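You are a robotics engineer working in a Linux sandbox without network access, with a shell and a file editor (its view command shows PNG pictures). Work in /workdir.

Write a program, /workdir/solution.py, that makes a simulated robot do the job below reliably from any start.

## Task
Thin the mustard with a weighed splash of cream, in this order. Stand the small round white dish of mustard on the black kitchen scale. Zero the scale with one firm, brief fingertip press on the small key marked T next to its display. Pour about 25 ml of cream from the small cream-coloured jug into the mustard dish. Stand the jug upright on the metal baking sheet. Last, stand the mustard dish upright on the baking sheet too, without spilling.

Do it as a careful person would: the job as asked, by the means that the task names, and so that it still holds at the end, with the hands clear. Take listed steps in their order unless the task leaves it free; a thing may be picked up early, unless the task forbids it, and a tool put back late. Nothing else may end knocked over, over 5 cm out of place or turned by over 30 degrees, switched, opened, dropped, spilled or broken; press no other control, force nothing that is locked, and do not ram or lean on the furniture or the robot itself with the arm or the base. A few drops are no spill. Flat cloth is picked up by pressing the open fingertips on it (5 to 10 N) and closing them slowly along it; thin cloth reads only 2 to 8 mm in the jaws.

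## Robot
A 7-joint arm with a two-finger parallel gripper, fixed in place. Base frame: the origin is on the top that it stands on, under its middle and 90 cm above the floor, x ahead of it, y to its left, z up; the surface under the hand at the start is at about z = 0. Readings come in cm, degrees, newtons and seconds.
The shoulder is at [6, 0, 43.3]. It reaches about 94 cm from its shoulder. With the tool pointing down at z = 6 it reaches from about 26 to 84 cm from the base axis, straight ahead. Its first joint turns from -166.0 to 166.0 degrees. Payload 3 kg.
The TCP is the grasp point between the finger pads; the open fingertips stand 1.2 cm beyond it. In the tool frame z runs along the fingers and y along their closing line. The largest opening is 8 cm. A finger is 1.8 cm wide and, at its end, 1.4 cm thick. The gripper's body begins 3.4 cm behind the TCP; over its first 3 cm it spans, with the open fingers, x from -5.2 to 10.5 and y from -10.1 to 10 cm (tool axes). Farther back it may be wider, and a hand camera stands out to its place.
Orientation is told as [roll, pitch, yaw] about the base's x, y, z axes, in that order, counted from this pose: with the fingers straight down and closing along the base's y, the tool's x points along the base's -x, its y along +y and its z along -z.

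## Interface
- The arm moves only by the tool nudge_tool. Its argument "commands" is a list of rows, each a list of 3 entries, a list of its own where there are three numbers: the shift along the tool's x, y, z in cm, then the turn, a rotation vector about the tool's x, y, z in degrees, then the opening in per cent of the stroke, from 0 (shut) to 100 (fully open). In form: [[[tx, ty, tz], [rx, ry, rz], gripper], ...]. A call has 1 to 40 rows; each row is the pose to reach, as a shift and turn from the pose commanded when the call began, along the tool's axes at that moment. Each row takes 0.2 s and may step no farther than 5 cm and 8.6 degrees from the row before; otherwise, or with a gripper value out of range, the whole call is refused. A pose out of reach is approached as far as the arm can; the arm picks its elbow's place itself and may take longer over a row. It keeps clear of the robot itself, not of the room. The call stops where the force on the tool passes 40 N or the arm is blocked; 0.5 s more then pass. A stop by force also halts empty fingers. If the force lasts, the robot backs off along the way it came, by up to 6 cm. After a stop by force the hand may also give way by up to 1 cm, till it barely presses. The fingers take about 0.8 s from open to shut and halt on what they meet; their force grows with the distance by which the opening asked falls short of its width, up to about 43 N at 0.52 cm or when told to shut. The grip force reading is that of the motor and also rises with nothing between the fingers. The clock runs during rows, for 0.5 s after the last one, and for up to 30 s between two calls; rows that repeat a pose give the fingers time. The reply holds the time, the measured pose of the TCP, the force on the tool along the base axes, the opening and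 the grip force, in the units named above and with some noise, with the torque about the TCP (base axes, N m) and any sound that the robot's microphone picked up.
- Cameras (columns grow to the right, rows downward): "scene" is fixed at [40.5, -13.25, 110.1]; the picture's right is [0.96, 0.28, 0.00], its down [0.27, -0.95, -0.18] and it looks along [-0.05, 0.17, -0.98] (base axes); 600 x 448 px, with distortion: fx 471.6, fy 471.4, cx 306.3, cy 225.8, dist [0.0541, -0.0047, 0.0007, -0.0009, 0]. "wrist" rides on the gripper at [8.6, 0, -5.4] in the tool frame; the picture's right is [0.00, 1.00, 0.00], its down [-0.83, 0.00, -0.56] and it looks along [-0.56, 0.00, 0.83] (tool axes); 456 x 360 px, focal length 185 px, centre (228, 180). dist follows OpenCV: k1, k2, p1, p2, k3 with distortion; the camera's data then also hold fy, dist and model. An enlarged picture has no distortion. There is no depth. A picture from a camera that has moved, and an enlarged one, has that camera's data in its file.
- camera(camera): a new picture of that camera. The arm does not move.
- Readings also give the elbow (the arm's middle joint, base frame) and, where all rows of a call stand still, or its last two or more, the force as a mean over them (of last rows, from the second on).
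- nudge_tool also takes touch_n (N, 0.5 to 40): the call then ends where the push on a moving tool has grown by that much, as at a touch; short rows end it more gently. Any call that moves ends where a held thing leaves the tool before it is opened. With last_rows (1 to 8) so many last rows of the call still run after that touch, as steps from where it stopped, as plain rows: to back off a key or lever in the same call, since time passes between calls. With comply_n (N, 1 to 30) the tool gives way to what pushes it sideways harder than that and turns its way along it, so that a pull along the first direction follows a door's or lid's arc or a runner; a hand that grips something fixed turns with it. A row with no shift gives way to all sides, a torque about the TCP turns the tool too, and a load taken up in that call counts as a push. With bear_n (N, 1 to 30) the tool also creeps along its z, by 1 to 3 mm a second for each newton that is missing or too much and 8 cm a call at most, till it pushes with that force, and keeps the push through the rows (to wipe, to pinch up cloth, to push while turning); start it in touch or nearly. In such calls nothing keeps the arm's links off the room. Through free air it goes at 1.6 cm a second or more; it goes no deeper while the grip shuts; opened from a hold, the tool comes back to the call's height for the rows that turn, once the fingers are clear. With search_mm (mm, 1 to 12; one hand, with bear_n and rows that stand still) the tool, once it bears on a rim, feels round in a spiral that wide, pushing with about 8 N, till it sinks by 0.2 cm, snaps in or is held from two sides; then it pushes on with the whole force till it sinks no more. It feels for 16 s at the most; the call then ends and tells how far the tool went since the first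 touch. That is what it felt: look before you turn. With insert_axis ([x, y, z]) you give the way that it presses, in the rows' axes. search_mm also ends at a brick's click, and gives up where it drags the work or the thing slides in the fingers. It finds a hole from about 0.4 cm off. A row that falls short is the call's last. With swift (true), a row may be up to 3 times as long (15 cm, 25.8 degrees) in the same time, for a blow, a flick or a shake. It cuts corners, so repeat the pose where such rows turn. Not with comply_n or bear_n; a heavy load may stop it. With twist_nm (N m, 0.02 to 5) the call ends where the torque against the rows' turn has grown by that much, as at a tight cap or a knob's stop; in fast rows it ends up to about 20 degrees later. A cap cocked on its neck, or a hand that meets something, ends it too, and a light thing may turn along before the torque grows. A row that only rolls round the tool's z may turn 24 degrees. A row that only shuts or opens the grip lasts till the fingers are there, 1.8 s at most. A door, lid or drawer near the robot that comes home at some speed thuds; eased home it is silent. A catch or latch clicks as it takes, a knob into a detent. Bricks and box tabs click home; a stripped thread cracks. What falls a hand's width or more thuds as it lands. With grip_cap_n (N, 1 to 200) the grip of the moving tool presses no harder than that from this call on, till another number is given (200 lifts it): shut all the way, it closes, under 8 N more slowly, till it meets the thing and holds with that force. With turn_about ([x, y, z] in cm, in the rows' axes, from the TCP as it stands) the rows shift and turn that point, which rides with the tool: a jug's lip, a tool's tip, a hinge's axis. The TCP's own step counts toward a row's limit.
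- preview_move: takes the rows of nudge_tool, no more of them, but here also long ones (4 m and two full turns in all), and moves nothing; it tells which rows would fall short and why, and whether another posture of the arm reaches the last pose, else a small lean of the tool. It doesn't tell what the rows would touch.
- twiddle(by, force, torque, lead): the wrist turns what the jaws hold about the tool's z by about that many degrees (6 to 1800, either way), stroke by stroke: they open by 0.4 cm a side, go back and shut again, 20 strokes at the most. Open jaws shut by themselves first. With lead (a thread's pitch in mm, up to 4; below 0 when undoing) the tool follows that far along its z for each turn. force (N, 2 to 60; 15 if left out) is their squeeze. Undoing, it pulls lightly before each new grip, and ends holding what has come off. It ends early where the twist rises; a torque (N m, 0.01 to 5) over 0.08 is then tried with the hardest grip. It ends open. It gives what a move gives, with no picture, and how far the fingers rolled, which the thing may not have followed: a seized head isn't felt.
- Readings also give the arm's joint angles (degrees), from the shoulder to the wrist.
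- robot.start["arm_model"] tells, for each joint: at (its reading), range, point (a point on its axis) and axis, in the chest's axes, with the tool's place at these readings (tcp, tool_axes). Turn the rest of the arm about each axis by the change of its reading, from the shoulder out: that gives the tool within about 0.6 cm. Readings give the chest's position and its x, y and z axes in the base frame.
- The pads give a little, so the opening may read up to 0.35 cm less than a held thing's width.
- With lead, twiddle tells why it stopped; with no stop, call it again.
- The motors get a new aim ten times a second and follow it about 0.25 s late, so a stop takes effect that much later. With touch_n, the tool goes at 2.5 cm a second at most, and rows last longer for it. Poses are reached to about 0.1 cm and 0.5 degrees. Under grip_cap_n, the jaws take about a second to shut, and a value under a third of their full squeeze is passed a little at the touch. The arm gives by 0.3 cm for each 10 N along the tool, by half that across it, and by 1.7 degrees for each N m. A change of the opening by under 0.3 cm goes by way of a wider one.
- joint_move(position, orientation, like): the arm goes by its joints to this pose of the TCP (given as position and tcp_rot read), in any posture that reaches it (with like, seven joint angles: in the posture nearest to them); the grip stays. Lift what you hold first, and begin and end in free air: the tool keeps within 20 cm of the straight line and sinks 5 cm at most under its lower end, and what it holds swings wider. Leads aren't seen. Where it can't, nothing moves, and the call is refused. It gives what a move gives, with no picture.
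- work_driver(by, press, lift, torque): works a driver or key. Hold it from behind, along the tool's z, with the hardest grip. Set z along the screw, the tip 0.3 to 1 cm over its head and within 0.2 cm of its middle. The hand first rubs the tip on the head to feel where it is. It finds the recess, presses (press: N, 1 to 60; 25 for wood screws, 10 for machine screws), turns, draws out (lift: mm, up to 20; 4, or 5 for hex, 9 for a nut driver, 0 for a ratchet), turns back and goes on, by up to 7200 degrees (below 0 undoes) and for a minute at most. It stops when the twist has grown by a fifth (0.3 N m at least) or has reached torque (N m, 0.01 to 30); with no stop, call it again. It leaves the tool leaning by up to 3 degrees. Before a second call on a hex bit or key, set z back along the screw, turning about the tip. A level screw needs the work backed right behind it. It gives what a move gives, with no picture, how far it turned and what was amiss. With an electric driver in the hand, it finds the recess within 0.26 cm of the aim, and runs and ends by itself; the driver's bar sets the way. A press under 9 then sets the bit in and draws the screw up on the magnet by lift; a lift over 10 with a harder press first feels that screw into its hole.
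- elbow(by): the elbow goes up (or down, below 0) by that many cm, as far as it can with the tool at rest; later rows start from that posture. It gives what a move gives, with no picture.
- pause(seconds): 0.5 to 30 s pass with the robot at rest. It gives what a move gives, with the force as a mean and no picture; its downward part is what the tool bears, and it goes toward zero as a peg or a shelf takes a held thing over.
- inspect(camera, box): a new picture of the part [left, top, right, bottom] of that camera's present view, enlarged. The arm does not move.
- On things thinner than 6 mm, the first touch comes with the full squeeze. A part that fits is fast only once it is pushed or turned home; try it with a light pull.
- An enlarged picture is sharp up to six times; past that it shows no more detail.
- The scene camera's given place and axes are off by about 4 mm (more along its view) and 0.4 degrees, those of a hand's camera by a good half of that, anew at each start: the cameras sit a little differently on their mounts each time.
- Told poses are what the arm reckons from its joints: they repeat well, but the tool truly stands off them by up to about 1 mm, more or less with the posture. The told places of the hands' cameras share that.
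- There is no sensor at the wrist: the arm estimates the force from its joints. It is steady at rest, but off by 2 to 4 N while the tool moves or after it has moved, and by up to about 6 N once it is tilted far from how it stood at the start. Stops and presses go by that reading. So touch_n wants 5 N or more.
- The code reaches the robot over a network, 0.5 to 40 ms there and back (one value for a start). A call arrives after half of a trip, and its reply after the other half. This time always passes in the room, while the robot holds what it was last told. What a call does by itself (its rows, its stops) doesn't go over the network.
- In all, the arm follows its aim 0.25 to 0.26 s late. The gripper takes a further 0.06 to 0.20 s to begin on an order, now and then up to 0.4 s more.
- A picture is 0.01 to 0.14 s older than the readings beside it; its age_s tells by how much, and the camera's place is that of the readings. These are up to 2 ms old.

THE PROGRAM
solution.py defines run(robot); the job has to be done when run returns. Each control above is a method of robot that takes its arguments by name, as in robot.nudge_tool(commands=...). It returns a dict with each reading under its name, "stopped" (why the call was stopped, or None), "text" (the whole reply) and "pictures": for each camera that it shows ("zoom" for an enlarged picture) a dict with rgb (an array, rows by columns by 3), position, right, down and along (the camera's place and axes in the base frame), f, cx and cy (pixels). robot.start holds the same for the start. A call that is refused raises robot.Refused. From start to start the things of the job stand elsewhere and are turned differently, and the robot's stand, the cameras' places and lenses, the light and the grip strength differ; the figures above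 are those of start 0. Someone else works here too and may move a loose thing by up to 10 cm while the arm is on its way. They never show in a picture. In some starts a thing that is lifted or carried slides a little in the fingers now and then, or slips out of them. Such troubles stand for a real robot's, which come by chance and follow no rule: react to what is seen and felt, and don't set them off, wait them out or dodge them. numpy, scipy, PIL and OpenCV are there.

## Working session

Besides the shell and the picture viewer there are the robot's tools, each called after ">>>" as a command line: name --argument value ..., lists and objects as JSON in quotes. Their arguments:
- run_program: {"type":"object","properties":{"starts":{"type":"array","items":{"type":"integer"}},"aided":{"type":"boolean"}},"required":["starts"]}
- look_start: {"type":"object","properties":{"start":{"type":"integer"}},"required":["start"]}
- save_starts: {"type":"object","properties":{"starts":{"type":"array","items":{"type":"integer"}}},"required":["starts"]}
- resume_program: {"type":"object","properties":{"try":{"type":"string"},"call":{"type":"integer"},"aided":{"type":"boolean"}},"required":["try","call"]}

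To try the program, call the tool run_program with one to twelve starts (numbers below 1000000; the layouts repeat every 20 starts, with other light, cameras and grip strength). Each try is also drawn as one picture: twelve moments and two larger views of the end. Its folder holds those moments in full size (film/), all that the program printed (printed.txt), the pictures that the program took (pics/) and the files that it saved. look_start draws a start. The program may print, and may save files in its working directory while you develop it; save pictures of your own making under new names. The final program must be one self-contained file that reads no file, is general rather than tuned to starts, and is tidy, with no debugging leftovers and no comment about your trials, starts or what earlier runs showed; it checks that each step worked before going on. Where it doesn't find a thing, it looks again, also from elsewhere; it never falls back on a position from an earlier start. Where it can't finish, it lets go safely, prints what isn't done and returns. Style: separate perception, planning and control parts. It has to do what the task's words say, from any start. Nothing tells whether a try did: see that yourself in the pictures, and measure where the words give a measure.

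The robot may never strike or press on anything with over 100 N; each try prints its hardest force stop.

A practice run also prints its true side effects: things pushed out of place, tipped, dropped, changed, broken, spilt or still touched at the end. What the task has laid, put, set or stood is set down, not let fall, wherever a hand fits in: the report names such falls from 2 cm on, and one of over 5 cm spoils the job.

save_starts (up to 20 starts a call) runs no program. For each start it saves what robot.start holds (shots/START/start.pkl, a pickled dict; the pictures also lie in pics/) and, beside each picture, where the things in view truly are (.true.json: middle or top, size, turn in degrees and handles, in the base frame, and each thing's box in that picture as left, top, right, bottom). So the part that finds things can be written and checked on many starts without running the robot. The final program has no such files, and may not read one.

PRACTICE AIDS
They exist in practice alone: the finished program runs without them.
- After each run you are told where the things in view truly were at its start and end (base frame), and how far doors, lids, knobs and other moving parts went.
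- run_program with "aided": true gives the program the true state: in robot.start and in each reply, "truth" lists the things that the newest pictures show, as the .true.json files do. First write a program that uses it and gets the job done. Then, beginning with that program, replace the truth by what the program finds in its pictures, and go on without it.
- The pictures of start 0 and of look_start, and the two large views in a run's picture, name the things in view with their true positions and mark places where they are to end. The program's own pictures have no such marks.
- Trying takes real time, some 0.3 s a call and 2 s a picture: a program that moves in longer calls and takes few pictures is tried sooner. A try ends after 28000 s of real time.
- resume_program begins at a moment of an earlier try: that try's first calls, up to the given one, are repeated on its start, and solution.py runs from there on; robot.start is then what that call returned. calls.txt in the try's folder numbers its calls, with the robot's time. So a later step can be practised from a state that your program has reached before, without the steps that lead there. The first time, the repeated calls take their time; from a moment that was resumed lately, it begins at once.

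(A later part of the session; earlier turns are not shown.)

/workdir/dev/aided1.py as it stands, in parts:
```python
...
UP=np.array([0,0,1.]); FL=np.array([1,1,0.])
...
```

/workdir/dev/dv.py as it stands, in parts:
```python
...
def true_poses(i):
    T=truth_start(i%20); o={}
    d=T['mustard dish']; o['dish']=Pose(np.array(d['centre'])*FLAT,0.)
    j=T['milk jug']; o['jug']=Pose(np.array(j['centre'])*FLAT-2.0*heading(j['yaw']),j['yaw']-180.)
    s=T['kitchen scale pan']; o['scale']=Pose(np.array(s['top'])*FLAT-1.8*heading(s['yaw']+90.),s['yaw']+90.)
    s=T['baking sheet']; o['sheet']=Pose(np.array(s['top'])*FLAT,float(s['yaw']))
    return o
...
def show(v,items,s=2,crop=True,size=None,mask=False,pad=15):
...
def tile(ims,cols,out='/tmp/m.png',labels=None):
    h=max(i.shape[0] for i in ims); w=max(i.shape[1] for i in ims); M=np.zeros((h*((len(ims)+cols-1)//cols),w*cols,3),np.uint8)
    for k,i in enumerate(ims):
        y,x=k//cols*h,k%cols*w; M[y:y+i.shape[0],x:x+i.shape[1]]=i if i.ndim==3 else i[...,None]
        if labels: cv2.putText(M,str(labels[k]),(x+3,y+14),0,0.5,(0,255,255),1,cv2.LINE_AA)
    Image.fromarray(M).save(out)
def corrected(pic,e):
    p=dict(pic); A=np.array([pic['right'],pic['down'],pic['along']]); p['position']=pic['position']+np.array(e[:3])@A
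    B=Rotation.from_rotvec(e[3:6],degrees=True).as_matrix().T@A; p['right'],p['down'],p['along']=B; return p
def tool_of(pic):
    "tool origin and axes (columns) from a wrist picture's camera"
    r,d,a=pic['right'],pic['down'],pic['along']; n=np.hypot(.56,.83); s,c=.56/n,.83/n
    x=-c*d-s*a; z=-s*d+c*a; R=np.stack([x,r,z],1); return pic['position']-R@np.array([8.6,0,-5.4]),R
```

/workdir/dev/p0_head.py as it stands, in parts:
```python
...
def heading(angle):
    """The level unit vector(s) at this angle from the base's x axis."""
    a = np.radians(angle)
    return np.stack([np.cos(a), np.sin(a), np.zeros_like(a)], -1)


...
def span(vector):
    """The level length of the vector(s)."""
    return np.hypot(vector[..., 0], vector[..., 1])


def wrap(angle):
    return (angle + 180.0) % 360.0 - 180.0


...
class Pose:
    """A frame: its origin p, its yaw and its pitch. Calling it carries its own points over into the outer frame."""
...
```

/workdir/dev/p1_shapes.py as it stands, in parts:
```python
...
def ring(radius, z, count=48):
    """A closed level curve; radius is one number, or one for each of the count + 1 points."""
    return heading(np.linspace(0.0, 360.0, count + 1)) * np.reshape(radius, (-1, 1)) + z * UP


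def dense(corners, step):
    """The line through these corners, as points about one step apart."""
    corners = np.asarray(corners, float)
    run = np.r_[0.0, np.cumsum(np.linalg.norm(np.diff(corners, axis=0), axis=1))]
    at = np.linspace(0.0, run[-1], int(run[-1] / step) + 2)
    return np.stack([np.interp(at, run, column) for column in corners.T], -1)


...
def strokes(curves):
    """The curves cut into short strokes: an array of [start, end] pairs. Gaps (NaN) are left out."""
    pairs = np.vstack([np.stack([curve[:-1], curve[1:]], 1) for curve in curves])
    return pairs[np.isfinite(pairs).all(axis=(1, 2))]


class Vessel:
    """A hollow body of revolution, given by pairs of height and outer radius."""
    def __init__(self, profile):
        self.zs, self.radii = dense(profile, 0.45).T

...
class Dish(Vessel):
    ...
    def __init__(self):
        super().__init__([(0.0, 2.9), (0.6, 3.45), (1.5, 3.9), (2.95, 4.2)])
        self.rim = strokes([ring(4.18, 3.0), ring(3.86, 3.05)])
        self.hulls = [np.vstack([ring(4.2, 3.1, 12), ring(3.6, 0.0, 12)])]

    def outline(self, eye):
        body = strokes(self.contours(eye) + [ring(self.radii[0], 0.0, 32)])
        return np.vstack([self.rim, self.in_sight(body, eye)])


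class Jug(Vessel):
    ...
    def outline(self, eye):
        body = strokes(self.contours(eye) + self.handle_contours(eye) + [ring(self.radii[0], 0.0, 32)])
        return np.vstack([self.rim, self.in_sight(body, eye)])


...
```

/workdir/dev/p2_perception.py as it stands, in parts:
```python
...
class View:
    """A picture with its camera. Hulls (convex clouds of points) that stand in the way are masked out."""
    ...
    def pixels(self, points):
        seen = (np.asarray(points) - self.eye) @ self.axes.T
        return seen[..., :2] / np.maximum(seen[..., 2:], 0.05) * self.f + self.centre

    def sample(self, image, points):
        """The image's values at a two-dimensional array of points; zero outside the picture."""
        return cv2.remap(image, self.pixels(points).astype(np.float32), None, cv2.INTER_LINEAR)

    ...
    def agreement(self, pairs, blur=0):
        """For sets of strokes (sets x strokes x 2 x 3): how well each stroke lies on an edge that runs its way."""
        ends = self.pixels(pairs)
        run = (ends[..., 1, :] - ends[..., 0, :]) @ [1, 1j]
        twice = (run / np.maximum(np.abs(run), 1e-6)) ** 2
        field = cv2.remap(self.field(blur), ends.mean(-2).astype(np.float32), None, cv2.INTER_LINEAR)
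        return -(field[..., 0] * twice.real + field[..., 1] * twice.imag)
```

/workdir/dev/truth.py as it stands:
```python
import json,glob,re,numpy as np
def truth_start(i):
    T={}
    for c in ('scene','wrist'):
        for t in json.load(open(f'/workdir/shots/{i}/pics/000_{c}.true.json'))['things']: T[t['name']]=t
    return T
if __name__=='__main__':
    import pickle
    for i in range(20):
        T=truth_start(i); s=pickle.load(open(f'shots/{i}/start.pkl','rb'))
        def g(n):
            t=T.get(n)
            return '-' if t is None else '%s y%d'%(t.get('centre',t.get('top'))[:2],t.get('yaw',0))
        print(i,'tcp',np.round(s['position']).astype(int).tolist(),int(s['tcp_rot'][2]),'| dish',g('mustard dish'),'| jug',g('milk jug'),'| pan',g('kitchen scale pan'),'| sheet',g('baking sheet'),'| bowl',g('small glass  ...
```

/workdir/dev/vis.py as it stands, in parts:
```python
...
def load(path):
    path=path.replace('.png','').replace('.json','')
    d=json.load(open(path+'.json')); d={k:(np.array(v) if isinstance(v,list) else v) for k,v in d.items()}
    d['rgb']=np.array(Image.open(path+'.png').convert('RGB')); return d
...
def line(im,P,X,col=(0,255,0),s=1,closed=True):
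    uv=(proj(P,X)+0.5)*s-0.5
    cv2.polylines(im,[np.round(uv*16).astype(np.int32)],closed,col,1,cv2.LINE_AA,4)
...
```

View /tmp/m.png

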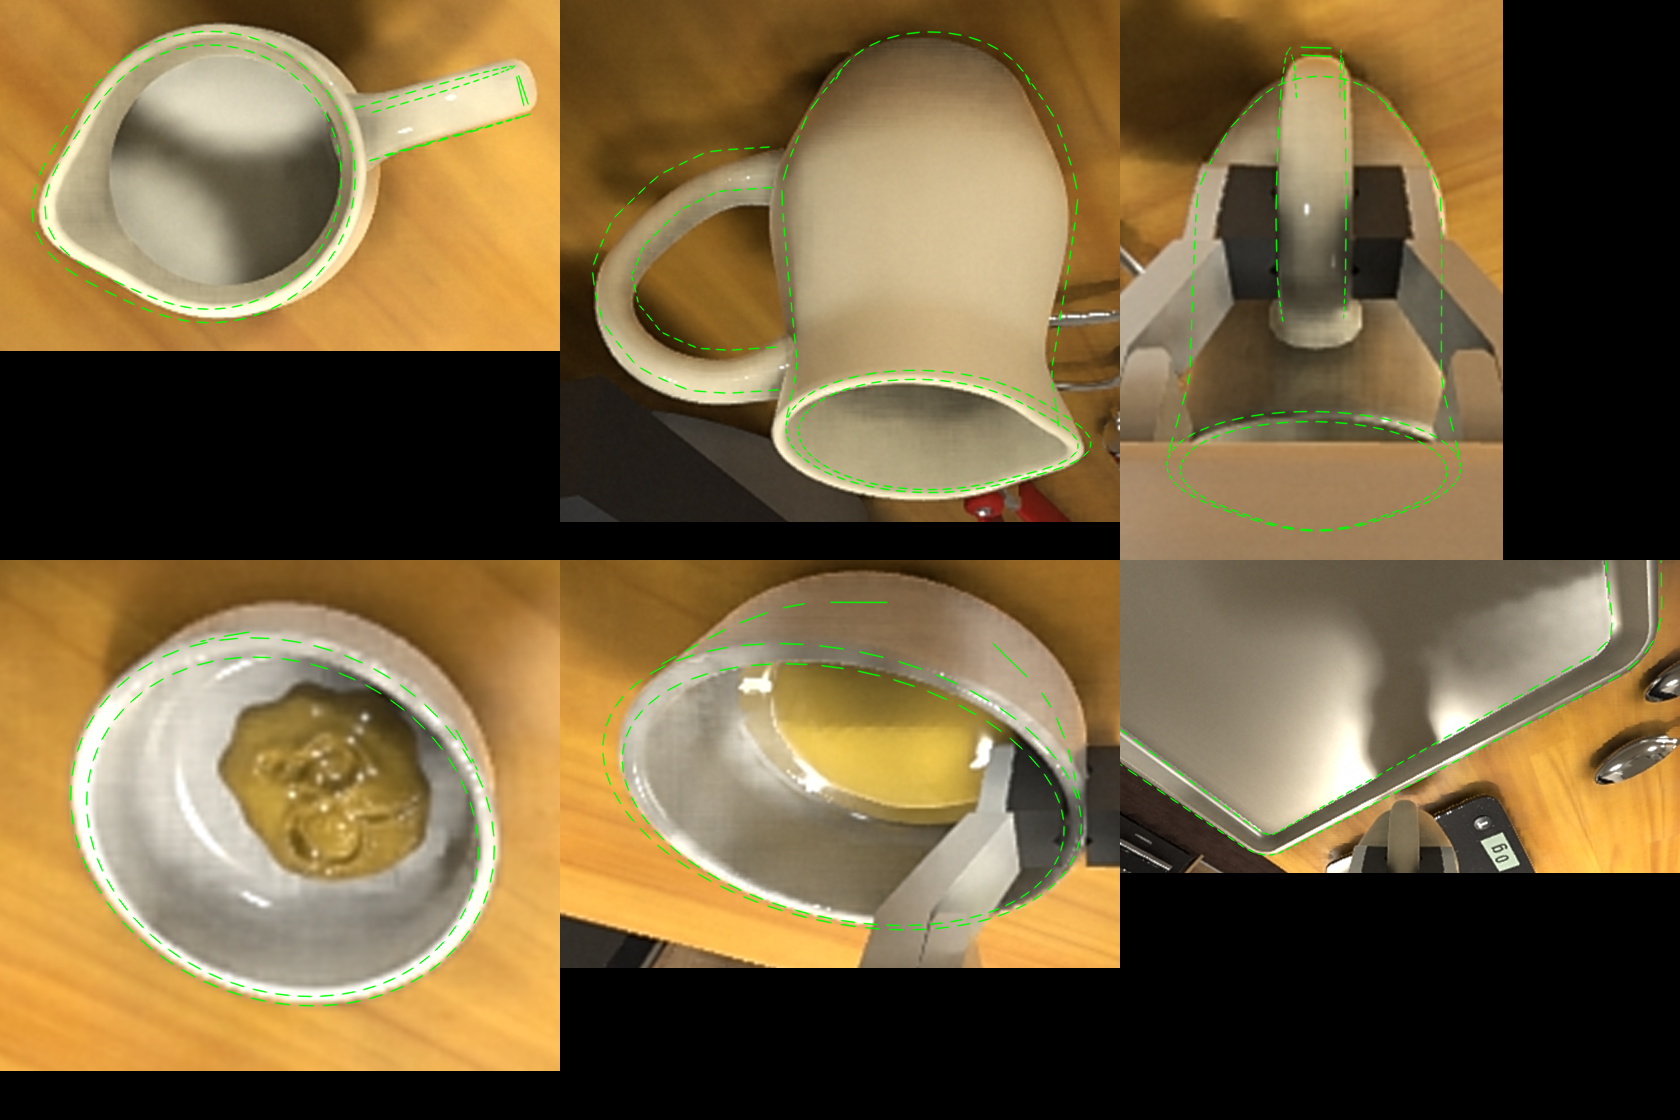

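```bash
cd /workdir; cat > dev/shapefit.py <<'E'
exec(open('/workdir/dev/dv.py').read())
CAL=[0.295,0.337,-0.04,-0.015,-0.217,0.051]
def descend(f,x,step,rounds=14):
    x=np.array(x,float); step=np.array(step,float); best=f(x)
    for r in range(rounds):
        for i in range(len(x)):
            if step[i]==0: continue
            for s in (1,-1):
                moved=False
                for _ in range(4):
                    y=x.copy(); y[i]+=s*step[i]; v=f(y)
                    if v>best: x,best,moved=y,v,True
                    else: break
                if moved: break
        if r%3==2: step*=0.6
    return x,best
def sc(v,sh,pose,blur): 
    pr=pose(sh.outline(pose.own(v.eye))); return v.agreement(pr[None],blur).mean()
def body_mask(v,row):
    v.clear[row:]=0; return v
E
cat > /tmp/t.py <<'E'
exec(open('/workdir/dev/shapefit.py').read())
T=true_poses(0)
V=[View(corrected(load('runs/'+f),CAL)) for f in ['002_start0/pics/009_zoom','002_start0/pics/027_zoom','008_start0/pics/027_wrist','008_start0/pics/030_wrist']]
V[3].clear[319:]=0; V[3].clear[225:,:218]=0; V[3].clear[225:,236:]=0; V[3].clear[290:319,195:255]=1
ZS=[0,1.0,2.2,3.3,4.5,6,7.3,8.5,9.85]
H0=np.array([(3.3, 8.4), (4.5, 8.7), (5.3, 8.7), (6.3, 8.3), (7.1, 7.4), (7.5, 6.2),(7.3, 5.2), (6.5, 4.0), (5.5, 3.3), (4.0, 2.8)])
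t=np.gradient(H0,axis=0); N=np.stack([-t[:,1],t[:,0]],1); N/=np.linalg.norm(N,axis=1,keepdims=True)
def make(x):
    j=Jug(); Vessel.__init__(j,list(zip(ZS,x[:9])))
    sp=x[13]*np.exp(-np.abs(wrap(np.linspace(0.0, 360.0, 49))/x[14])**x[15])
    j.rim=strokes([ring(x[9]+sp,x[10]),ring(x[11]+sp,x[12])])
    H=H0+N*x[16:26,None]; j.handle=dense([(-r,0,z) for r,z in H],0.4); j.handle_half_width,j.handle_half_thickness=x[26:28]
    return j,H
def poses(x): return [Pose(T['jug'].p+np.r_[x[28+2*k:30+2*k],0],T['jug'].yaw+x[36]) for k in range(4)]
x0=np.r_[2.6,3.05,3.5,3.7,3.6,3.2,2.9,2.85,3.07, 3.07,9.88,2.8,9.95, .78,22,1.6, np.zeros(10),.62,.47, np.tile(-0.1*heading(T['jug'].yaw)[:2],4),0]
st=np.r_[np.full(9,.08),.05,.05,.05,.05,.06,2,.2,np.full(10,.08),.03,.03,np.full(8,.05),.5]
for bl in ((2.5,2.5,1,1.5),(1.2,1.2,0,.8)):
    def f(x):
        j,_=make(x); return sum(w*sc(v,j,p,b) for v,p,b,w in zip(V,poses(x),bl,(1,2,.5,.5)))-0.05*np.sum(np.diff(x[:9],2)**2)-0.05*np.sum(np.diff(x[16:26])**2)-0.03*np.sum((x[28:36]-x0[28:36])**2)-0.3*((x[10]-9.88)**2+(x[12]-9.95)**2)
    x,b=descend(f,x0 if bl[0]>2 else x,st); print(b,np.round(x,2).tolist())
j,H=make(x); print(np.round(H,2).tolist())
ims=[show(v,[(j,p)],size=560) for v,p in zip(V,poses(x))]
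V=[View(corrected(load('runs/'+f),CAL)) for f in ['002_start0/pics/012_zoom','002_start0/pics/021_zoom','008_start0/pics/005_wrist','008_start0/pics/009_wrist']]
def maked(x):
    d=Dish(); Vessel.__init__(d,list(zip([0,.4,1,2,2.95],x[:5]))); d.rim=strokes([ring(x[5],x[6]),ring(x[7],x[8])]); return d
def poses(x): return [Pose(T['dish'].p+np.r_[x[9+2*k:11+2*k],0]) for k in range(4)]
x0=np.r_[3.5,3.8,4,4.1,4.2,4.19,2.97,3.86,3.03,np.zeros(8)]; st=np.r_[np.full(5,.1),np.full(4,.04),np.full(8,.06)]
for bl in ((2.5,2.5,1,2),(1.2,1.2,0,.8)):
    def f(x):
        d=maked(x); return sum(sc(v,d,p,b) for v,p,b in zip(V,poses(x),bl))-0.02*np.sum(np.diff(x[:5],2)**2)-0.3*((x[6]-2.97)**2+(x[8]-3.03)**2)
    x,b=descend(f,x0 if bl[0]>2 else x,st); print(b,np.round(x,2).tolist())
d=maked(x); ims+=[show(v,[(d,p)],size=560) for v,p in zip(V,poses(x))][1::2]
tile(ims,3)
E
time python3 /tmp/t.py
```

```text
1.637960735535373 [2.79, 3.15, 3.5, 3.77, 3.69, 3.34, 3.07, 3.0, 3.09, 2.97, 9.97, 2.97, 9.98, 0.81, 20.0, 2.05, 0.11, 0.1, 0.04, -0.03, -0.05, -0.27, -0.46, -0.45, -0.17, -0.06, 0.66, 0.43, -0.17, -0.05, -0.32, -0.13, -0.14, -0.06, -0.11, 0.12, 0.0]
2.2952947533831605 [2.76, 3.16, 3.5, 3.78, 3.7, 3.36, 3.06, 2.98, 3.13, 2.98, 10.02, 2.98, 10.02, 0.78, 19.23, 2.02, 0.1, 0.09, 0.01, -0.03, -0.05, -0.27, -0.45, -0.44, -0.16, 0.03, 0.65, 0.45, -0.12, -0.06, -0.32, -0.14, -0.14, -0.04, -0.12, 0.12, 0.0]
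[[3.28, 8.5], [4.49, 8.79], [5.3, 8.71], [6.28, 8.28], [7.06, 7.38], [7.23, 6.18], [6.89, 5.39], [6.18, 4.3], [5.43, 3.45], [4.01, 2.77]]
1.9660058324925405 [3.46, 3.94, 4.2, 4.16, 4.2, 4.22, 2.9, 3.86, 2.91, -0.05, -0.01, 0.05, 0.0, -0.08, 0.0, -0.04, 0.17]
2.7607786439239366 [3.47, 3.97, 4.2, 4.2, 4.22, 4.23, 2.91, 3.86, 2.9, -0.05, -0.02, 0.07, -0.01, -0.08, 0.0, -0.03, 0.17]
real	0m9.558s
user	0m9.603s
sys	0m0.152s
```

View /tmp/m.png

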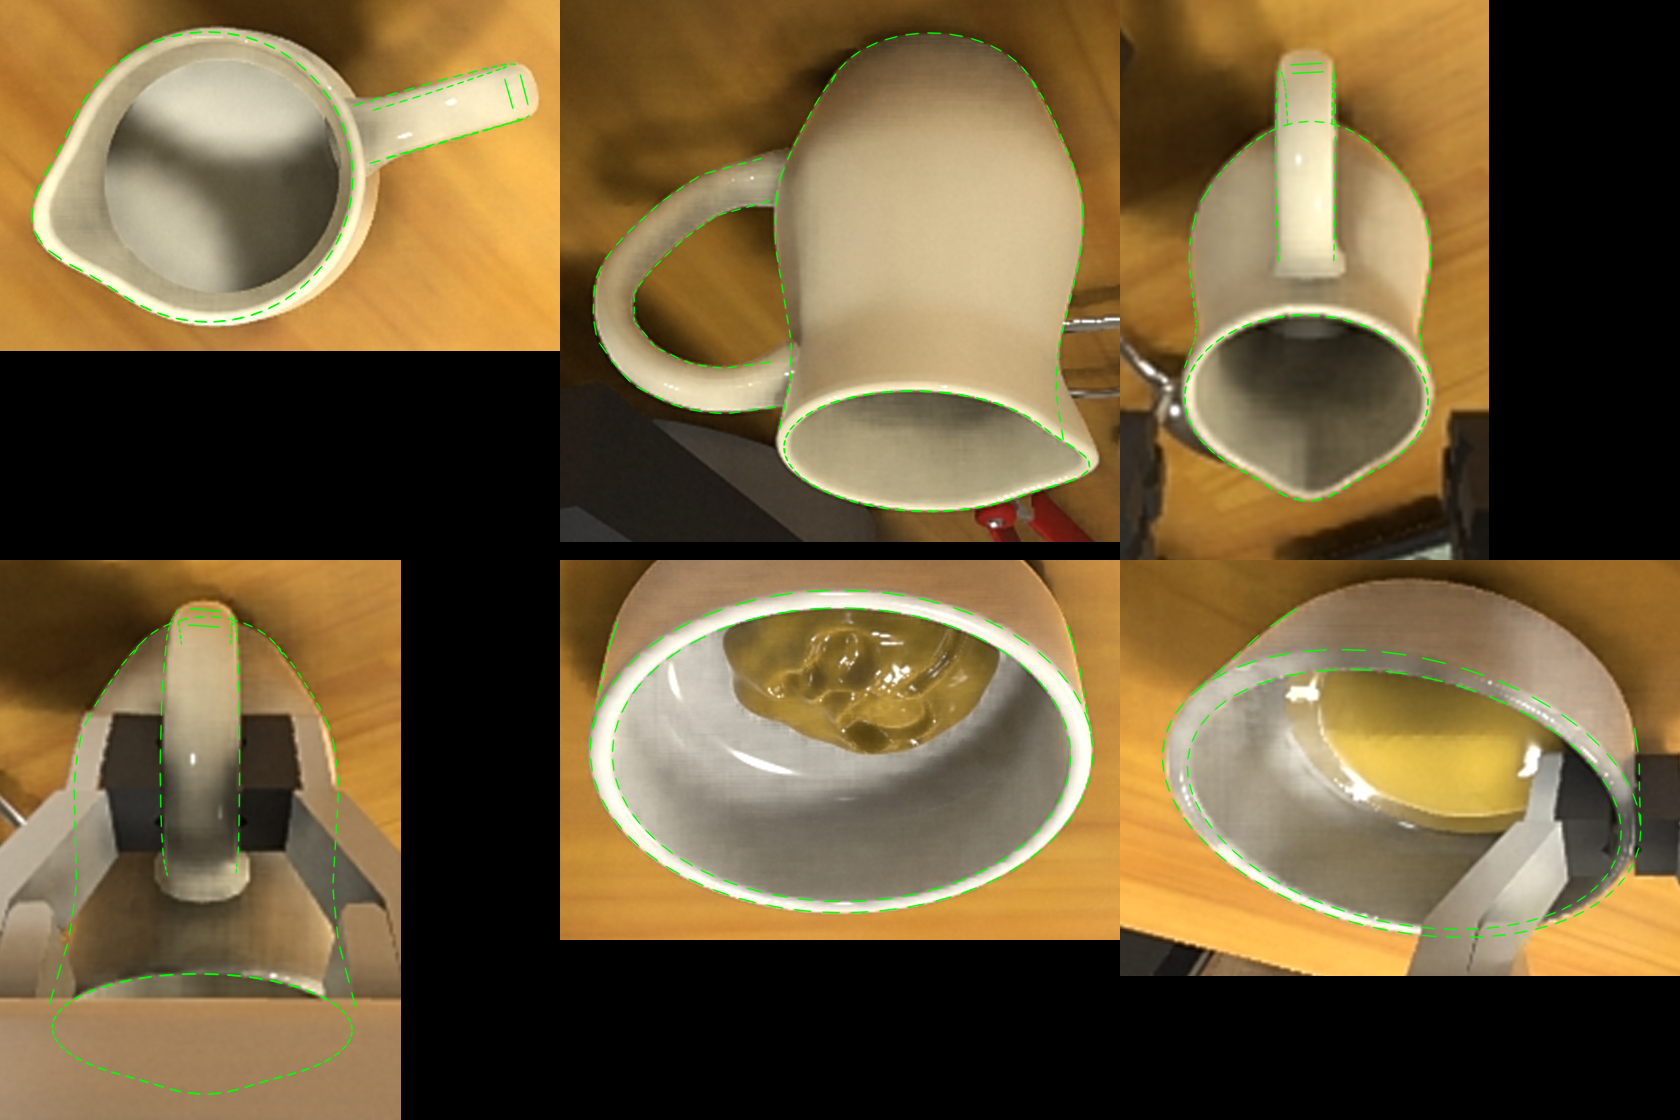

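```bash
cd /workdir; cat > dev/p1_shapes.py <<'E'


# ---------------------------------------------------------------------------------------------------------------------
# Shapes. Each thing's frame has its origin in the middle of its foot, with z up.
# An outline is an array of short strokes, each a pair of points.
# ---------------------------------------------------------------------------------------------------------------------

ROUND = np.linspace(0.0, 360.0, 49)


def ring(radius, z):
    """A closed level curve; radius is one number, or one for each angle of ROUND."""
    return heading(ROUND) * np.reshape(radius, (-1, 1)) + z * UP


def dense(corners, step):
    """The line through these corners, as points about one step apart."""
    corners = np.asarray(corners, float)
    run = np.r_[0.0, np.cumsum(np.linalg.norm(np.diff(corners, axis=0), axis=1))]
    at = np.linspace(0.0, run[-1], int(run[-1] / step) + 2)
    return np.stack([np.interp(at, run, column) for column in corners.T], -1)


def oblong(length, width, corner, z, step):
    """A closed level oblong with round corners, running anticlockwise."""
    middles = np.array([(1, 1, 0), (-1, 1, 0), (-1, -1, 0), (1, -1, 0)]) * [length / 2 - corner, width / 2 - corner, 0]
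    arcs = [middle + heading(np.linspace(0.0, 90.0, 7) + 90.0 * k) * corner for k, middle in enumerate(middles)]
    return dense(np.vstack(arcs + [arcs[0][:1]]), step) + z * UP


def box(xs, ys, zs):
    return np.array(list(product(xs, ys, zs)), float)


def strokes(*curves):
    return np.vstack([np.stack([curve[:-1], curve[1:]], 1) for curve in curves])


def tube(line, axis, across, along):
    """The surface round a flat curve; axis is the normal of its plane, across and along are the two half widths."""
    sideways = np.cross(np.gradient(line, axis=0), axis)
    sideways /= np.linalg.norm(sideways, axis=1, keepdims=True)
    cosine, sine, _ = heading(ROUND[::4]).T[..., None]
    return line[:, None] + across * cosine * sideways[:, None] + along * sine * axis


def contour(surface, eye):
    """The strokes along which a surface (a grid of points) turns away from an eye."""
    normals = np.cross(np.gradient(surface, axis=0), np.gradient(surface, axis=1))
    facing = (normals * (eye - surface)).sum(-1) / np.linalg.norm(normals, axis=-1)
    grid = np.dstack([surface, facing])
    a, b, c, d = (part.reshape(-1, 4) for part in (grid[:-1, :-1], grid[1:, :-1], grid[1:, 1:], grid[:-1, 1:]))
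    starts = np.stack([a, b, c, d], 1)
    ends = np.roll(starts, 1, axis=1)
    crossed = (starts[..., 3] > 0) != (ends[..., 3] > 0)
    crossed &= crossed.sum(1, keepdims=True) == 2
    start, end = starts[crossed], ends[crossed]
    return (start + (end - start) * start[:, 3:] / (start[:, 3:] - end[:, 3:]))[:, :3].reshape(-1, 2, 3)


class Vessel:
    """A hollow round body: pairs of height and outer radius, a rounded rim, and perhaps a spout along x."""
    yaws = [0.0]

    def __init__(self, profile, wall, spout=0.0):
        self.zs, self.radii = dense(profile, 0.3).T
        flare = spout * np.exp(-(wrap(ROUND) / 19.5) ** 2)
        top, radius = profile[-1]
        self.body = np.array([ring(r + flare * np.clip(1 - (top - z) / 2.2, 0, 1) ** 1.5, z)
                              for z, r in zip(self.zs, self.radii)])
        self.bead = tube(ring(radius - wall / 2 + flare, top), UP, wall / 2, wall / 2)
        self.rim = strokes(ring(radius + flare, top), ring(radius - wall + flare, top))
        self.parts = [self.body]

    def outline(self, eye):
        pairs = np.vstack([contour(part, eye) for part in self.parts])
        middles = pairs.mean(1)
        toward = (eye - middles) / np.linalg.norm(eye - middles, axis=1, keepdims=True)
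        rays = middles[:, None] + toward[:, None] * np.arange(0.4, 11.0, 0.4)[:, None]
        hidden = span(rays) < np.interp(rays[..., 2], self.zs, self.radii, left=0.0, right=0.0) - 0.06
        return np.vstack([contour(self.bead, eye), pairs[~hidden.any(1)]])


class Dish(Vessel):
    name, height, radius = "mustard dish", 3.1, 4.2

    def __init__(self):
        super().__init__([(0.0, 2.6), (0.02, 3.1), (0.3, 3.6), (0.9, 3.95), (1.8, 4.1), (2.92, 4.21)], 0.35)
        self.hulls = [np.vstack([ring(4.2, 3.1), ring(3.9, 0.0)])]


class Jug(Vessel):
    """Its x axis runs from the handle to the spout."""
    name, height, radius = "jug", 10.0, 3.85
    lip = np.array([3.8, 0.0, 9.9])

    def __init__(self):
        super().__init__([(0.0, 2.0), (0.02, 2.6), (0.3, 2.86), (1.0, 3.16), (2.2, 3.5), (3.3, 3.76), (4.5, 3.68),
                          (6.0, 3.35), (7.3, 3.05), (8.5, 2.97), (9.87, 3.1)], 0.28, 0.78)
        bow = [(3.2, 8.5), (4.5, 8.78), (5.3, 8.7), (6.3, 8.25), (7.05, 7.38), (7.25, 6.3), (6.9, 5.35), (6.2, 4.3),
               (5.4, 3.45), (3.7, 2.7)]
        self.parts.append(tube(dense([(-r, 0.0, z) for r, z in bow], 0.5), heading(90.0), 0.47, 0.65))
        self.hulls = [np.vstack([ring(3.85, 10.0), ring(3.85, 0.0)]), box((-7.8, -3.0), (-0.7, 0.7), (2.3, 9.2))]


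class Scale:
    """Its x axis runs from the display to the far end."""
    name, height = "scale", 1.8
    yaws = np.arange(0.0, 360.0, 4.0)
    pan = np.array([1.8, 0.0, 1.8])
    key = np.array([-8.6, -5.5, 2.1])
    display = np.array([-8.6, 0.0, 1.8])
    display_size = (2.4, 5.98)

    def __init__(self):
        self.top = strokes(oblong(22.0, 16.7, 1.2, 1.8, 1.0))
        self.window = strokes(oblong(*self.display_size, 0.01, 0.0, 0.35) + self.display)
        self.rim = np.vstack([self.top, self.window])
        self.hulls = [box((-11.0, 11.0), (-8.35, 8.35), (0.0, 1.8))]

    def outline(self, eye):
        facing = np.cross(self.top[:, 1] - self.top[:, 0], eye - self.top[:, 0])[:, 2] < 0
        return np.vstack([self.top - 1.5 * UP * facing[:, None, None], self.window])


class Sheet:
    """Its x axis runs along its length."""
    name, height = "baking sheet", 1.8
    yaws = np.arange(0.0, 180.0, 2.0)
    floor, floor_size = 0.4, (35.5, 23.5)

    def __init__(self):
        self.rim = strokes(oblong(39.0, 27.0, 2.5, 1.7, 1.2))
        self.hulls = [box((-19.5, 19.5), (-13.5, 13.5), (0.0, 1.8))]

    def outline(self, eye):
        return np.vstack([self.rim, strokes(oblong(*self.floor_size, 1.0, self.floor, 1.2))])


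DISH, JUG, SCALE, SHEET = Dish(), Jug(), Scale(), Sheet()
E
cat >> dev/shapefit.py <<'E'
def sc(v,sh,pose,blur):
    pr=pose(sh.outline(pose.own(v.eye))); L=np.linalg.norm(np.diff(v.pixels(pr),axis=1)[:,0],axis=1)*v.sample(v.clear,pr.mean(1)[None])[0]
    return (v.agreement(pr[None],blur)[0]*L).sum()/L.sum()
E
cat > /tmp/t.py <<'E'
exec(open('/workdir/dev/shapefit.py').read())
T=true_poses(0)
V=[View(corrected(load('runs/'+f),CAL)) for f in ['002_start0/pics/009_zoom','002_start0/pics/027_zoom','008_start0/pics/027_wrist','008_start0/pics/030_wrist']]
V[3].clear[319:]=0; V[3].clear[225:,:218]=0; V[3].clear[225:,236:]=0; V[3].clear[290:319,195:255]=1
ZS=[0.02,.3,1.0,2.2,3.3,4.5,6,7.3,8.5,9.87]
H0=np.array([(3.2, 8.5), (4.5, 8.78), (5.3, 8.7), (6.3, 8.25), (7.05, 7.38), (7.25, 6.3), (6.9, 5.35), (6.2, 4.3),(5.4, 3.45), (3.7, 2.7)])
t=np.gradient(H0,axis=0); N=np.stack([-t[:,1],t[:,0]],1); N/=np.linalg.norm(N,axis=1,keepdims=True)
def make(x):
    j=Jug(); Vessel.__init__(j,[(0,2.)]+list(zip(ZS,x[:10])),x[10],x[11])
    H=H0+N*x[16:26,None]; j.parts.append(tube(dense([(-r,0,z) for r,z in H],0.5),heading(90.),*x[26:28]))
    return j,H
def poses(x): return [Pose(T['jug'].p+np.r_[x[28+2*k:30+2*k],0],T['jug'].yaw+x[36]) for k in range(4)]
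x0=np.r_[2.6,2.86,3.16,3.5,3.76,3.68,3.35,3.05,2.97,3.1,.28,.78,0,0,0,0, np.zeros(10),.47,.65,-0.12, -0.06, -0.32, -0.14, -0.14, -0.04, -0.12, 0.12,0]
st=np.r_[np.full(10,.05),0,.04,0,0,0,0,np.full(10,.06),.03,.03,np.full(8,.04),.5]
x=x0
for bl in ((1.2,1.2,0,.8),):
    def f(x):
        j,_=make(x); return sum(w*sc(v,j,p,b) for v,p,b,w in zip(V,poses(x),bl,(1,2,.7,.7)))-0.05*np.sum(np.diff(x[:10],2)**2)-0.05*np.sum(np.diff(x[16:26])**2)-0.03*np.sum((x[28:36]-x0[28:36])**2)
    x,b=descend(f,x,st); print(b,np.round(x,2).tolist())
j,H=make(x); print(np.round(H,2).tolist())
ims=[show(v,[(j,p)],size=560) for v,p in zip(V,poses(x))]
V=[View(corrected(load('runs/'+f),CAL)) for f in ['002_start0/pics/012_zoom','002_start0/pics/021_zoom','008_start0/pics/005_wrist','008_start0/pics/009_wrist']]
def maked(x):
    d=Dish(); Vessel.__init__(d,[(0,2.6)]+list(zip([0.02,.3,.9,1.8,2.92],x[:5])),x[5]); return d
def poses(x): return [Pose(T['dish'].p+np.r_[x[9+2*k:11+2*k],0]) for k in range(4)]
x0=np.r_[3.3,3.7,3.95,4.1,4.21,.35,0,0,0,-0.05, -0.02, 0.07, -0.01, -0.08, 0.0, -0.03, 0.17]; st=np.r_[np.full(4,.1),.03,.02,0,0,0,np.full(8,.04)]
x=x0
for bl in ((2.5,2.5,1,2),(1.2,1.2,0,.8)):
    def f(x):
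        d=maked(x); return sum(sc(v,d,p,b) for v,p,b in zip(V,poses(x),bl))-0.02*np.sum(np.diff(x[:5],2)**2)
    x,b=descend(f,x,st); print(b,np.round(x,2).tolist())
d=maked(x); ims+=[show(v,[(d,p)],size=560) for v,p in zip(V,poses(x))][1::2]
tile(ims,3)
E
time python3 /tmp/t.py
```

```text
2.627068180701952 [2.8, 2.9, 3.14, 3.51, 3.75, 3.69, 3.37, 3.06, 3.04, 3.11, 0.28, 0.8, 0.0, 0.0, 0.0, 0.0, -0.03, 0.04, 0.0, 0.06, -0.11, -0.06, 0.0, -0.04, -0.02, 0.17, 0.47, 0.65, -0.25, 0.04, -0.32, -0.12, -0.17, -0.0, -0.09, 0.13, 0.11]
[[3.21, 8.47], [4.5, 8.82], [5.3, 8.7], [6.34, 8.3], [6.95, 7.33], [7.19, 6.3], [6.9, 5.35], [6.17, 4.32], [5.39, 3.47], [3.77, 2.54]]
1.9471263521052145 [3.56, 3.9, 4.17, 4.19, 4.18, 0.31, 0.0, 0.0, 0.0, -0.05, -0.01, 0.03, -0.01, -0.08, -0.02, -0.06, 0.16]
2.722897109334985 [3.51, 3.9, 4.17, 4.19, 4.18, 0.31, 0.0, 0.0, 0.0, -0.05, -0.01, 0.02, -0.01, -0.09, -0.02, -0.07, 0.16]
real	0m12.179s
user	0m12.139s
sys	0m0.120s
```

View /tmp/m.png

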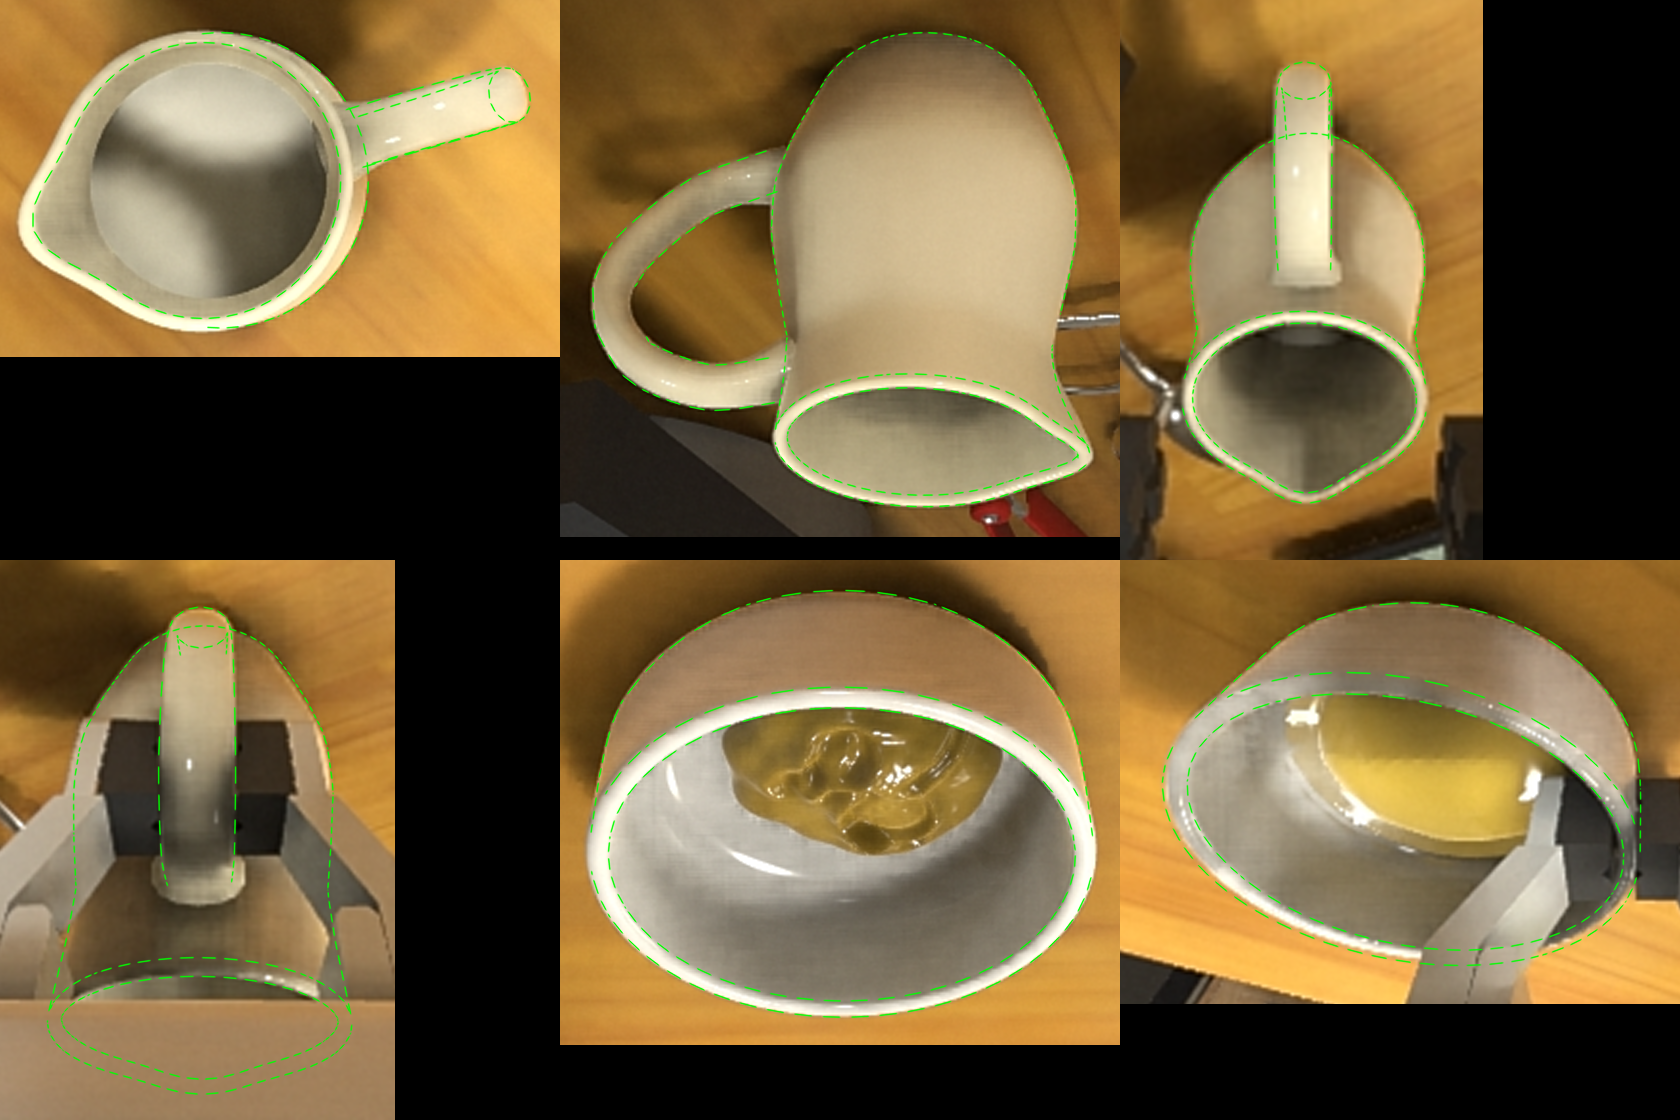

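```bash
cd /workdir; python3 - <<'E'
import re
s=open('dev/p1_shapes.py').read()
s=s.replace("heading(ROUND[::4]).T[..., None]","heading(np.arange(-15.0, 390.0, 30.0)).T[..., None]")
s=s.replace("[(0.0, 2.6), (0.02, 3.1), (0.3, 3.6), (0.9, 3.95), (1.8, 4.1), (2.92, 4.21)], 0.35","[(0.0, 2.6), (0.02, 3.5), (0.3, 3.9), (0.9, 4.17), (2.92, 4.19)], 0.32")
s=s.replace("""[(0.0, 2.0), (0.02, 2.6), (0.3, 2.86), (1.0, 3.16), (2.2, 3.5), (3.3, 3.76), (4.5, 3.68),
                          (6.0, 3.35), (7.3, 3.05), (8.5, 2.97), (9.87, 3.1)], 0.28, 0.78""","""[(0.0, 2.0), (0.02, 2.78), (1.0, 3.14), (2.2, 3.51), (3.3, 3.75), (4.5, 3.69), (6.0, 3.37),
                          (7.3, 3.06), (8.5, 3.02), (9.87, 3.11)], 0.28, 0.8""")
s=s.replace("""[(3.2, 8.5), (4.5, 8.78), (5.3, 8.7), (6.3, 8.25), (7.05, 7.38), (7.25, 6.3), (6.9, 5.35), (6.2, 4.3),
               (5.4, 3.45), (3.7, 2.7)]""","""[(3.2, 8.47), (4.5, 8.82), (5.3, 8.7), (6.33, 8.28), (6.97, 7.33), (7.2, 6.3), (6.9, 5.35), (6.17, 4.32),
               (5.4, 3.47), (3.77, 2.6)]""")
open('dev/p1_shapes.py','w').write(s)
s=open('dev/dv.py').read().replace("-2.0*heading","-1.87*heading"); open('dev/dv.py','w').write(s)
E
cat > /tmp/t.py <<'E'
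exec(open('/workdir/dev/shapefit.py').read())
ims=[]
fs=['shots/0/pics/000_wrist']+['runs/002_start0/pics/%s_wrist'%k for k in ('008','011','015','020','026')]
med=np.median([load(f)['rgb'] for f in fs],0).astype(np.uint8)
for im in (load('runs/002_start0/pics/008_wrist')['rgb'],load('runs/002_start0/pics/015_wrist')['rgb']):
    c=cv2.resize(im[215:335,285:415],None,fx=6,fy=6,interpolation=cv2.INTER_CUBIC); c=(255*(c/255.)**0.7).astype(np.uint8)
    for u in range(290,415,10): cv2.line(c,((u-285)*6+3,0),((u-285)*6+3,8),(255,0,0),1); cv2.putText(c,str(u),((u-285)*6-10,20),0,0.35,(255,0,0))
    for u in range(220,335,10): cv2.line(c,(0,(u-215)*6+3),(8,(u-215)*6+3),(255,0,0),1); cv2.putText(c,str(u),(10,(u-215)*6+6),0,0.35,(255,0,0))
    ims.append(c)
tile(ims,2)
E
python3 /tmp/t.py
```

```text
(no output)
```

View /tmp/m.png

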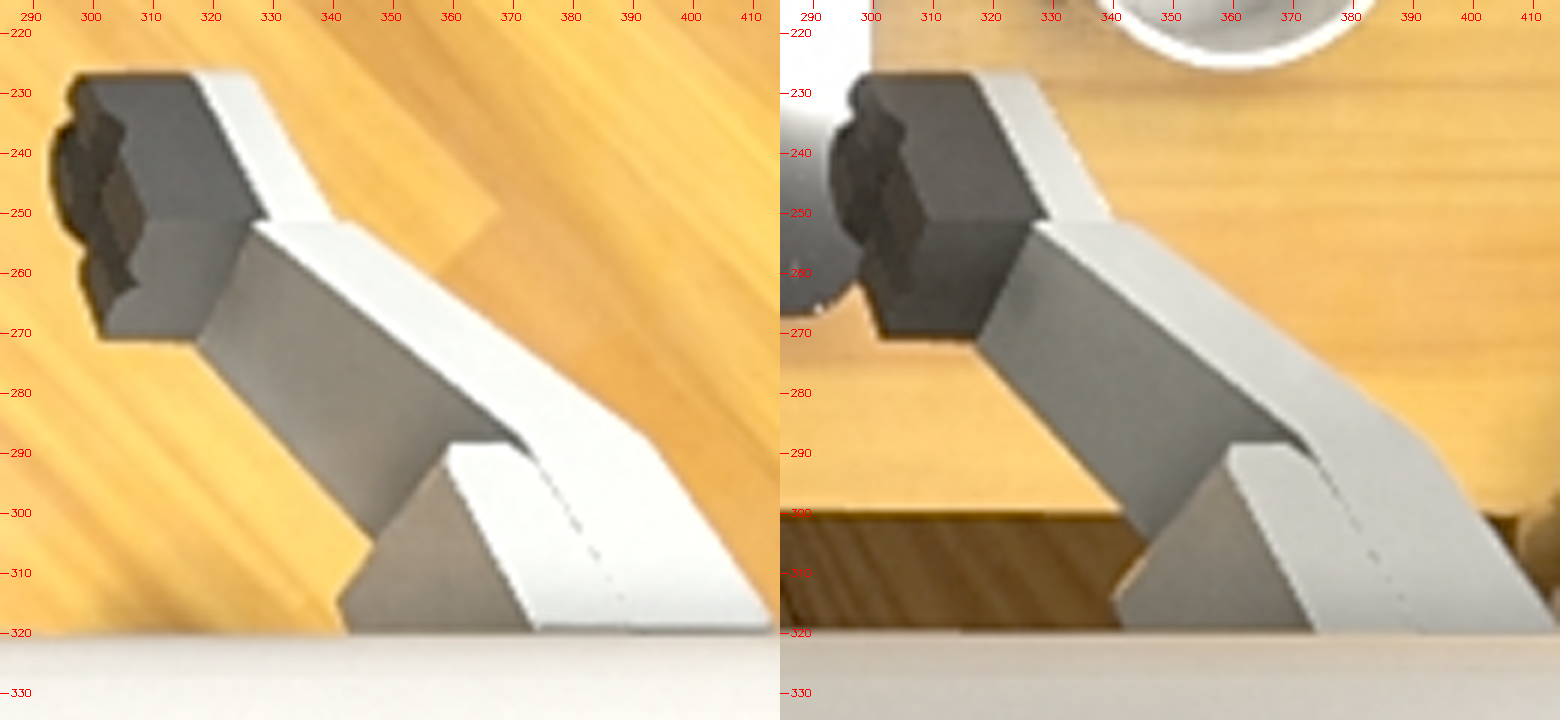

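```bash
cd /workdir; cat > /tmp/t.py <<'E'
exec(open('/workdir/dev/shapefit.py').read())
pic=load('runs/002_start0/pics/008_wrist'); p,R=tool_of(pic); c=corrected(pic,CAL)
print(p,np.round(R,2))
def bp(u,v,x):
    d=R.T@(c['along']+c['right']*(u-228)/c['f']+c['down']*(v-180)/c['f']); e=R.T@(c['position']-p); return np.round(e+d*(x-e[0])/d[0]-[0,4,0],2)
for u,v,x in [(298,226.5,.88),(316.5,226.5,.88),(326,226.5,.88),(309,251,.88),(329,251,.88),(340,251,.88),(326.5,251.5,1.05),(343,251.5,1.05),(392.5,287,1.05),(414,320,1.05),(371,287,1.05),(359,288.5,1.05),(374,320,1.05),(301,271.3,-.88),(317,271.3,-.88),(346.5,305,-1.05),(340.5,314,-1.05),(228,320,2.0),(228,320,1.5),(228,320,2.5)]: print(u,v,bp(u,v,x))
E
python3 /tmp/t.py
```

```text
[24.74027265 25.06970515 25.81921445] [[-0.59 -0.71 -0.39]
 [-0.59  0.71 -0.39]
 [ 0.56 -0.   -0.83]]
298 226.5 [ 0.88 -0.07  1.07]
316.5 226.5 [0.88 0.9  1.07]
326 226.5 [0.88 1.39 1.07]
309 251 [ 0.88 -0.02 -0.39]
329 251 [ 0.88  0.89 -0.39]
340 251 [ 0.88  1.4  -0.39]
326.5 251.5 [ 1.05  0.67 -0.54]
343 251.5 [ 1.05  1.4  -0.54]
392.5 287 [ 1.05  2.49 -2.06]
414 320 [ 1.05  2.43 -3.12]
371 287 [ 1.05  1.68 -2.07]
359 288.5 [ 1.05  1.19 -2.12]
374 320 [ 1.05  1.11 -3.12]
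301 271.3 [-0.88  0.01 -0.35]
317 271.3 [-0.88  0.83 -0.35]
346.5 305 [-1.05  1.62 -1.83]
340.5 314 [-1.05  1.18 -2.18]
228 320 [ 2.   -3.73 -3.45]
228 320 [ 1.5  -3.73 -3.28]
228 320 [ 2.5  -3.73 -3.62]
```

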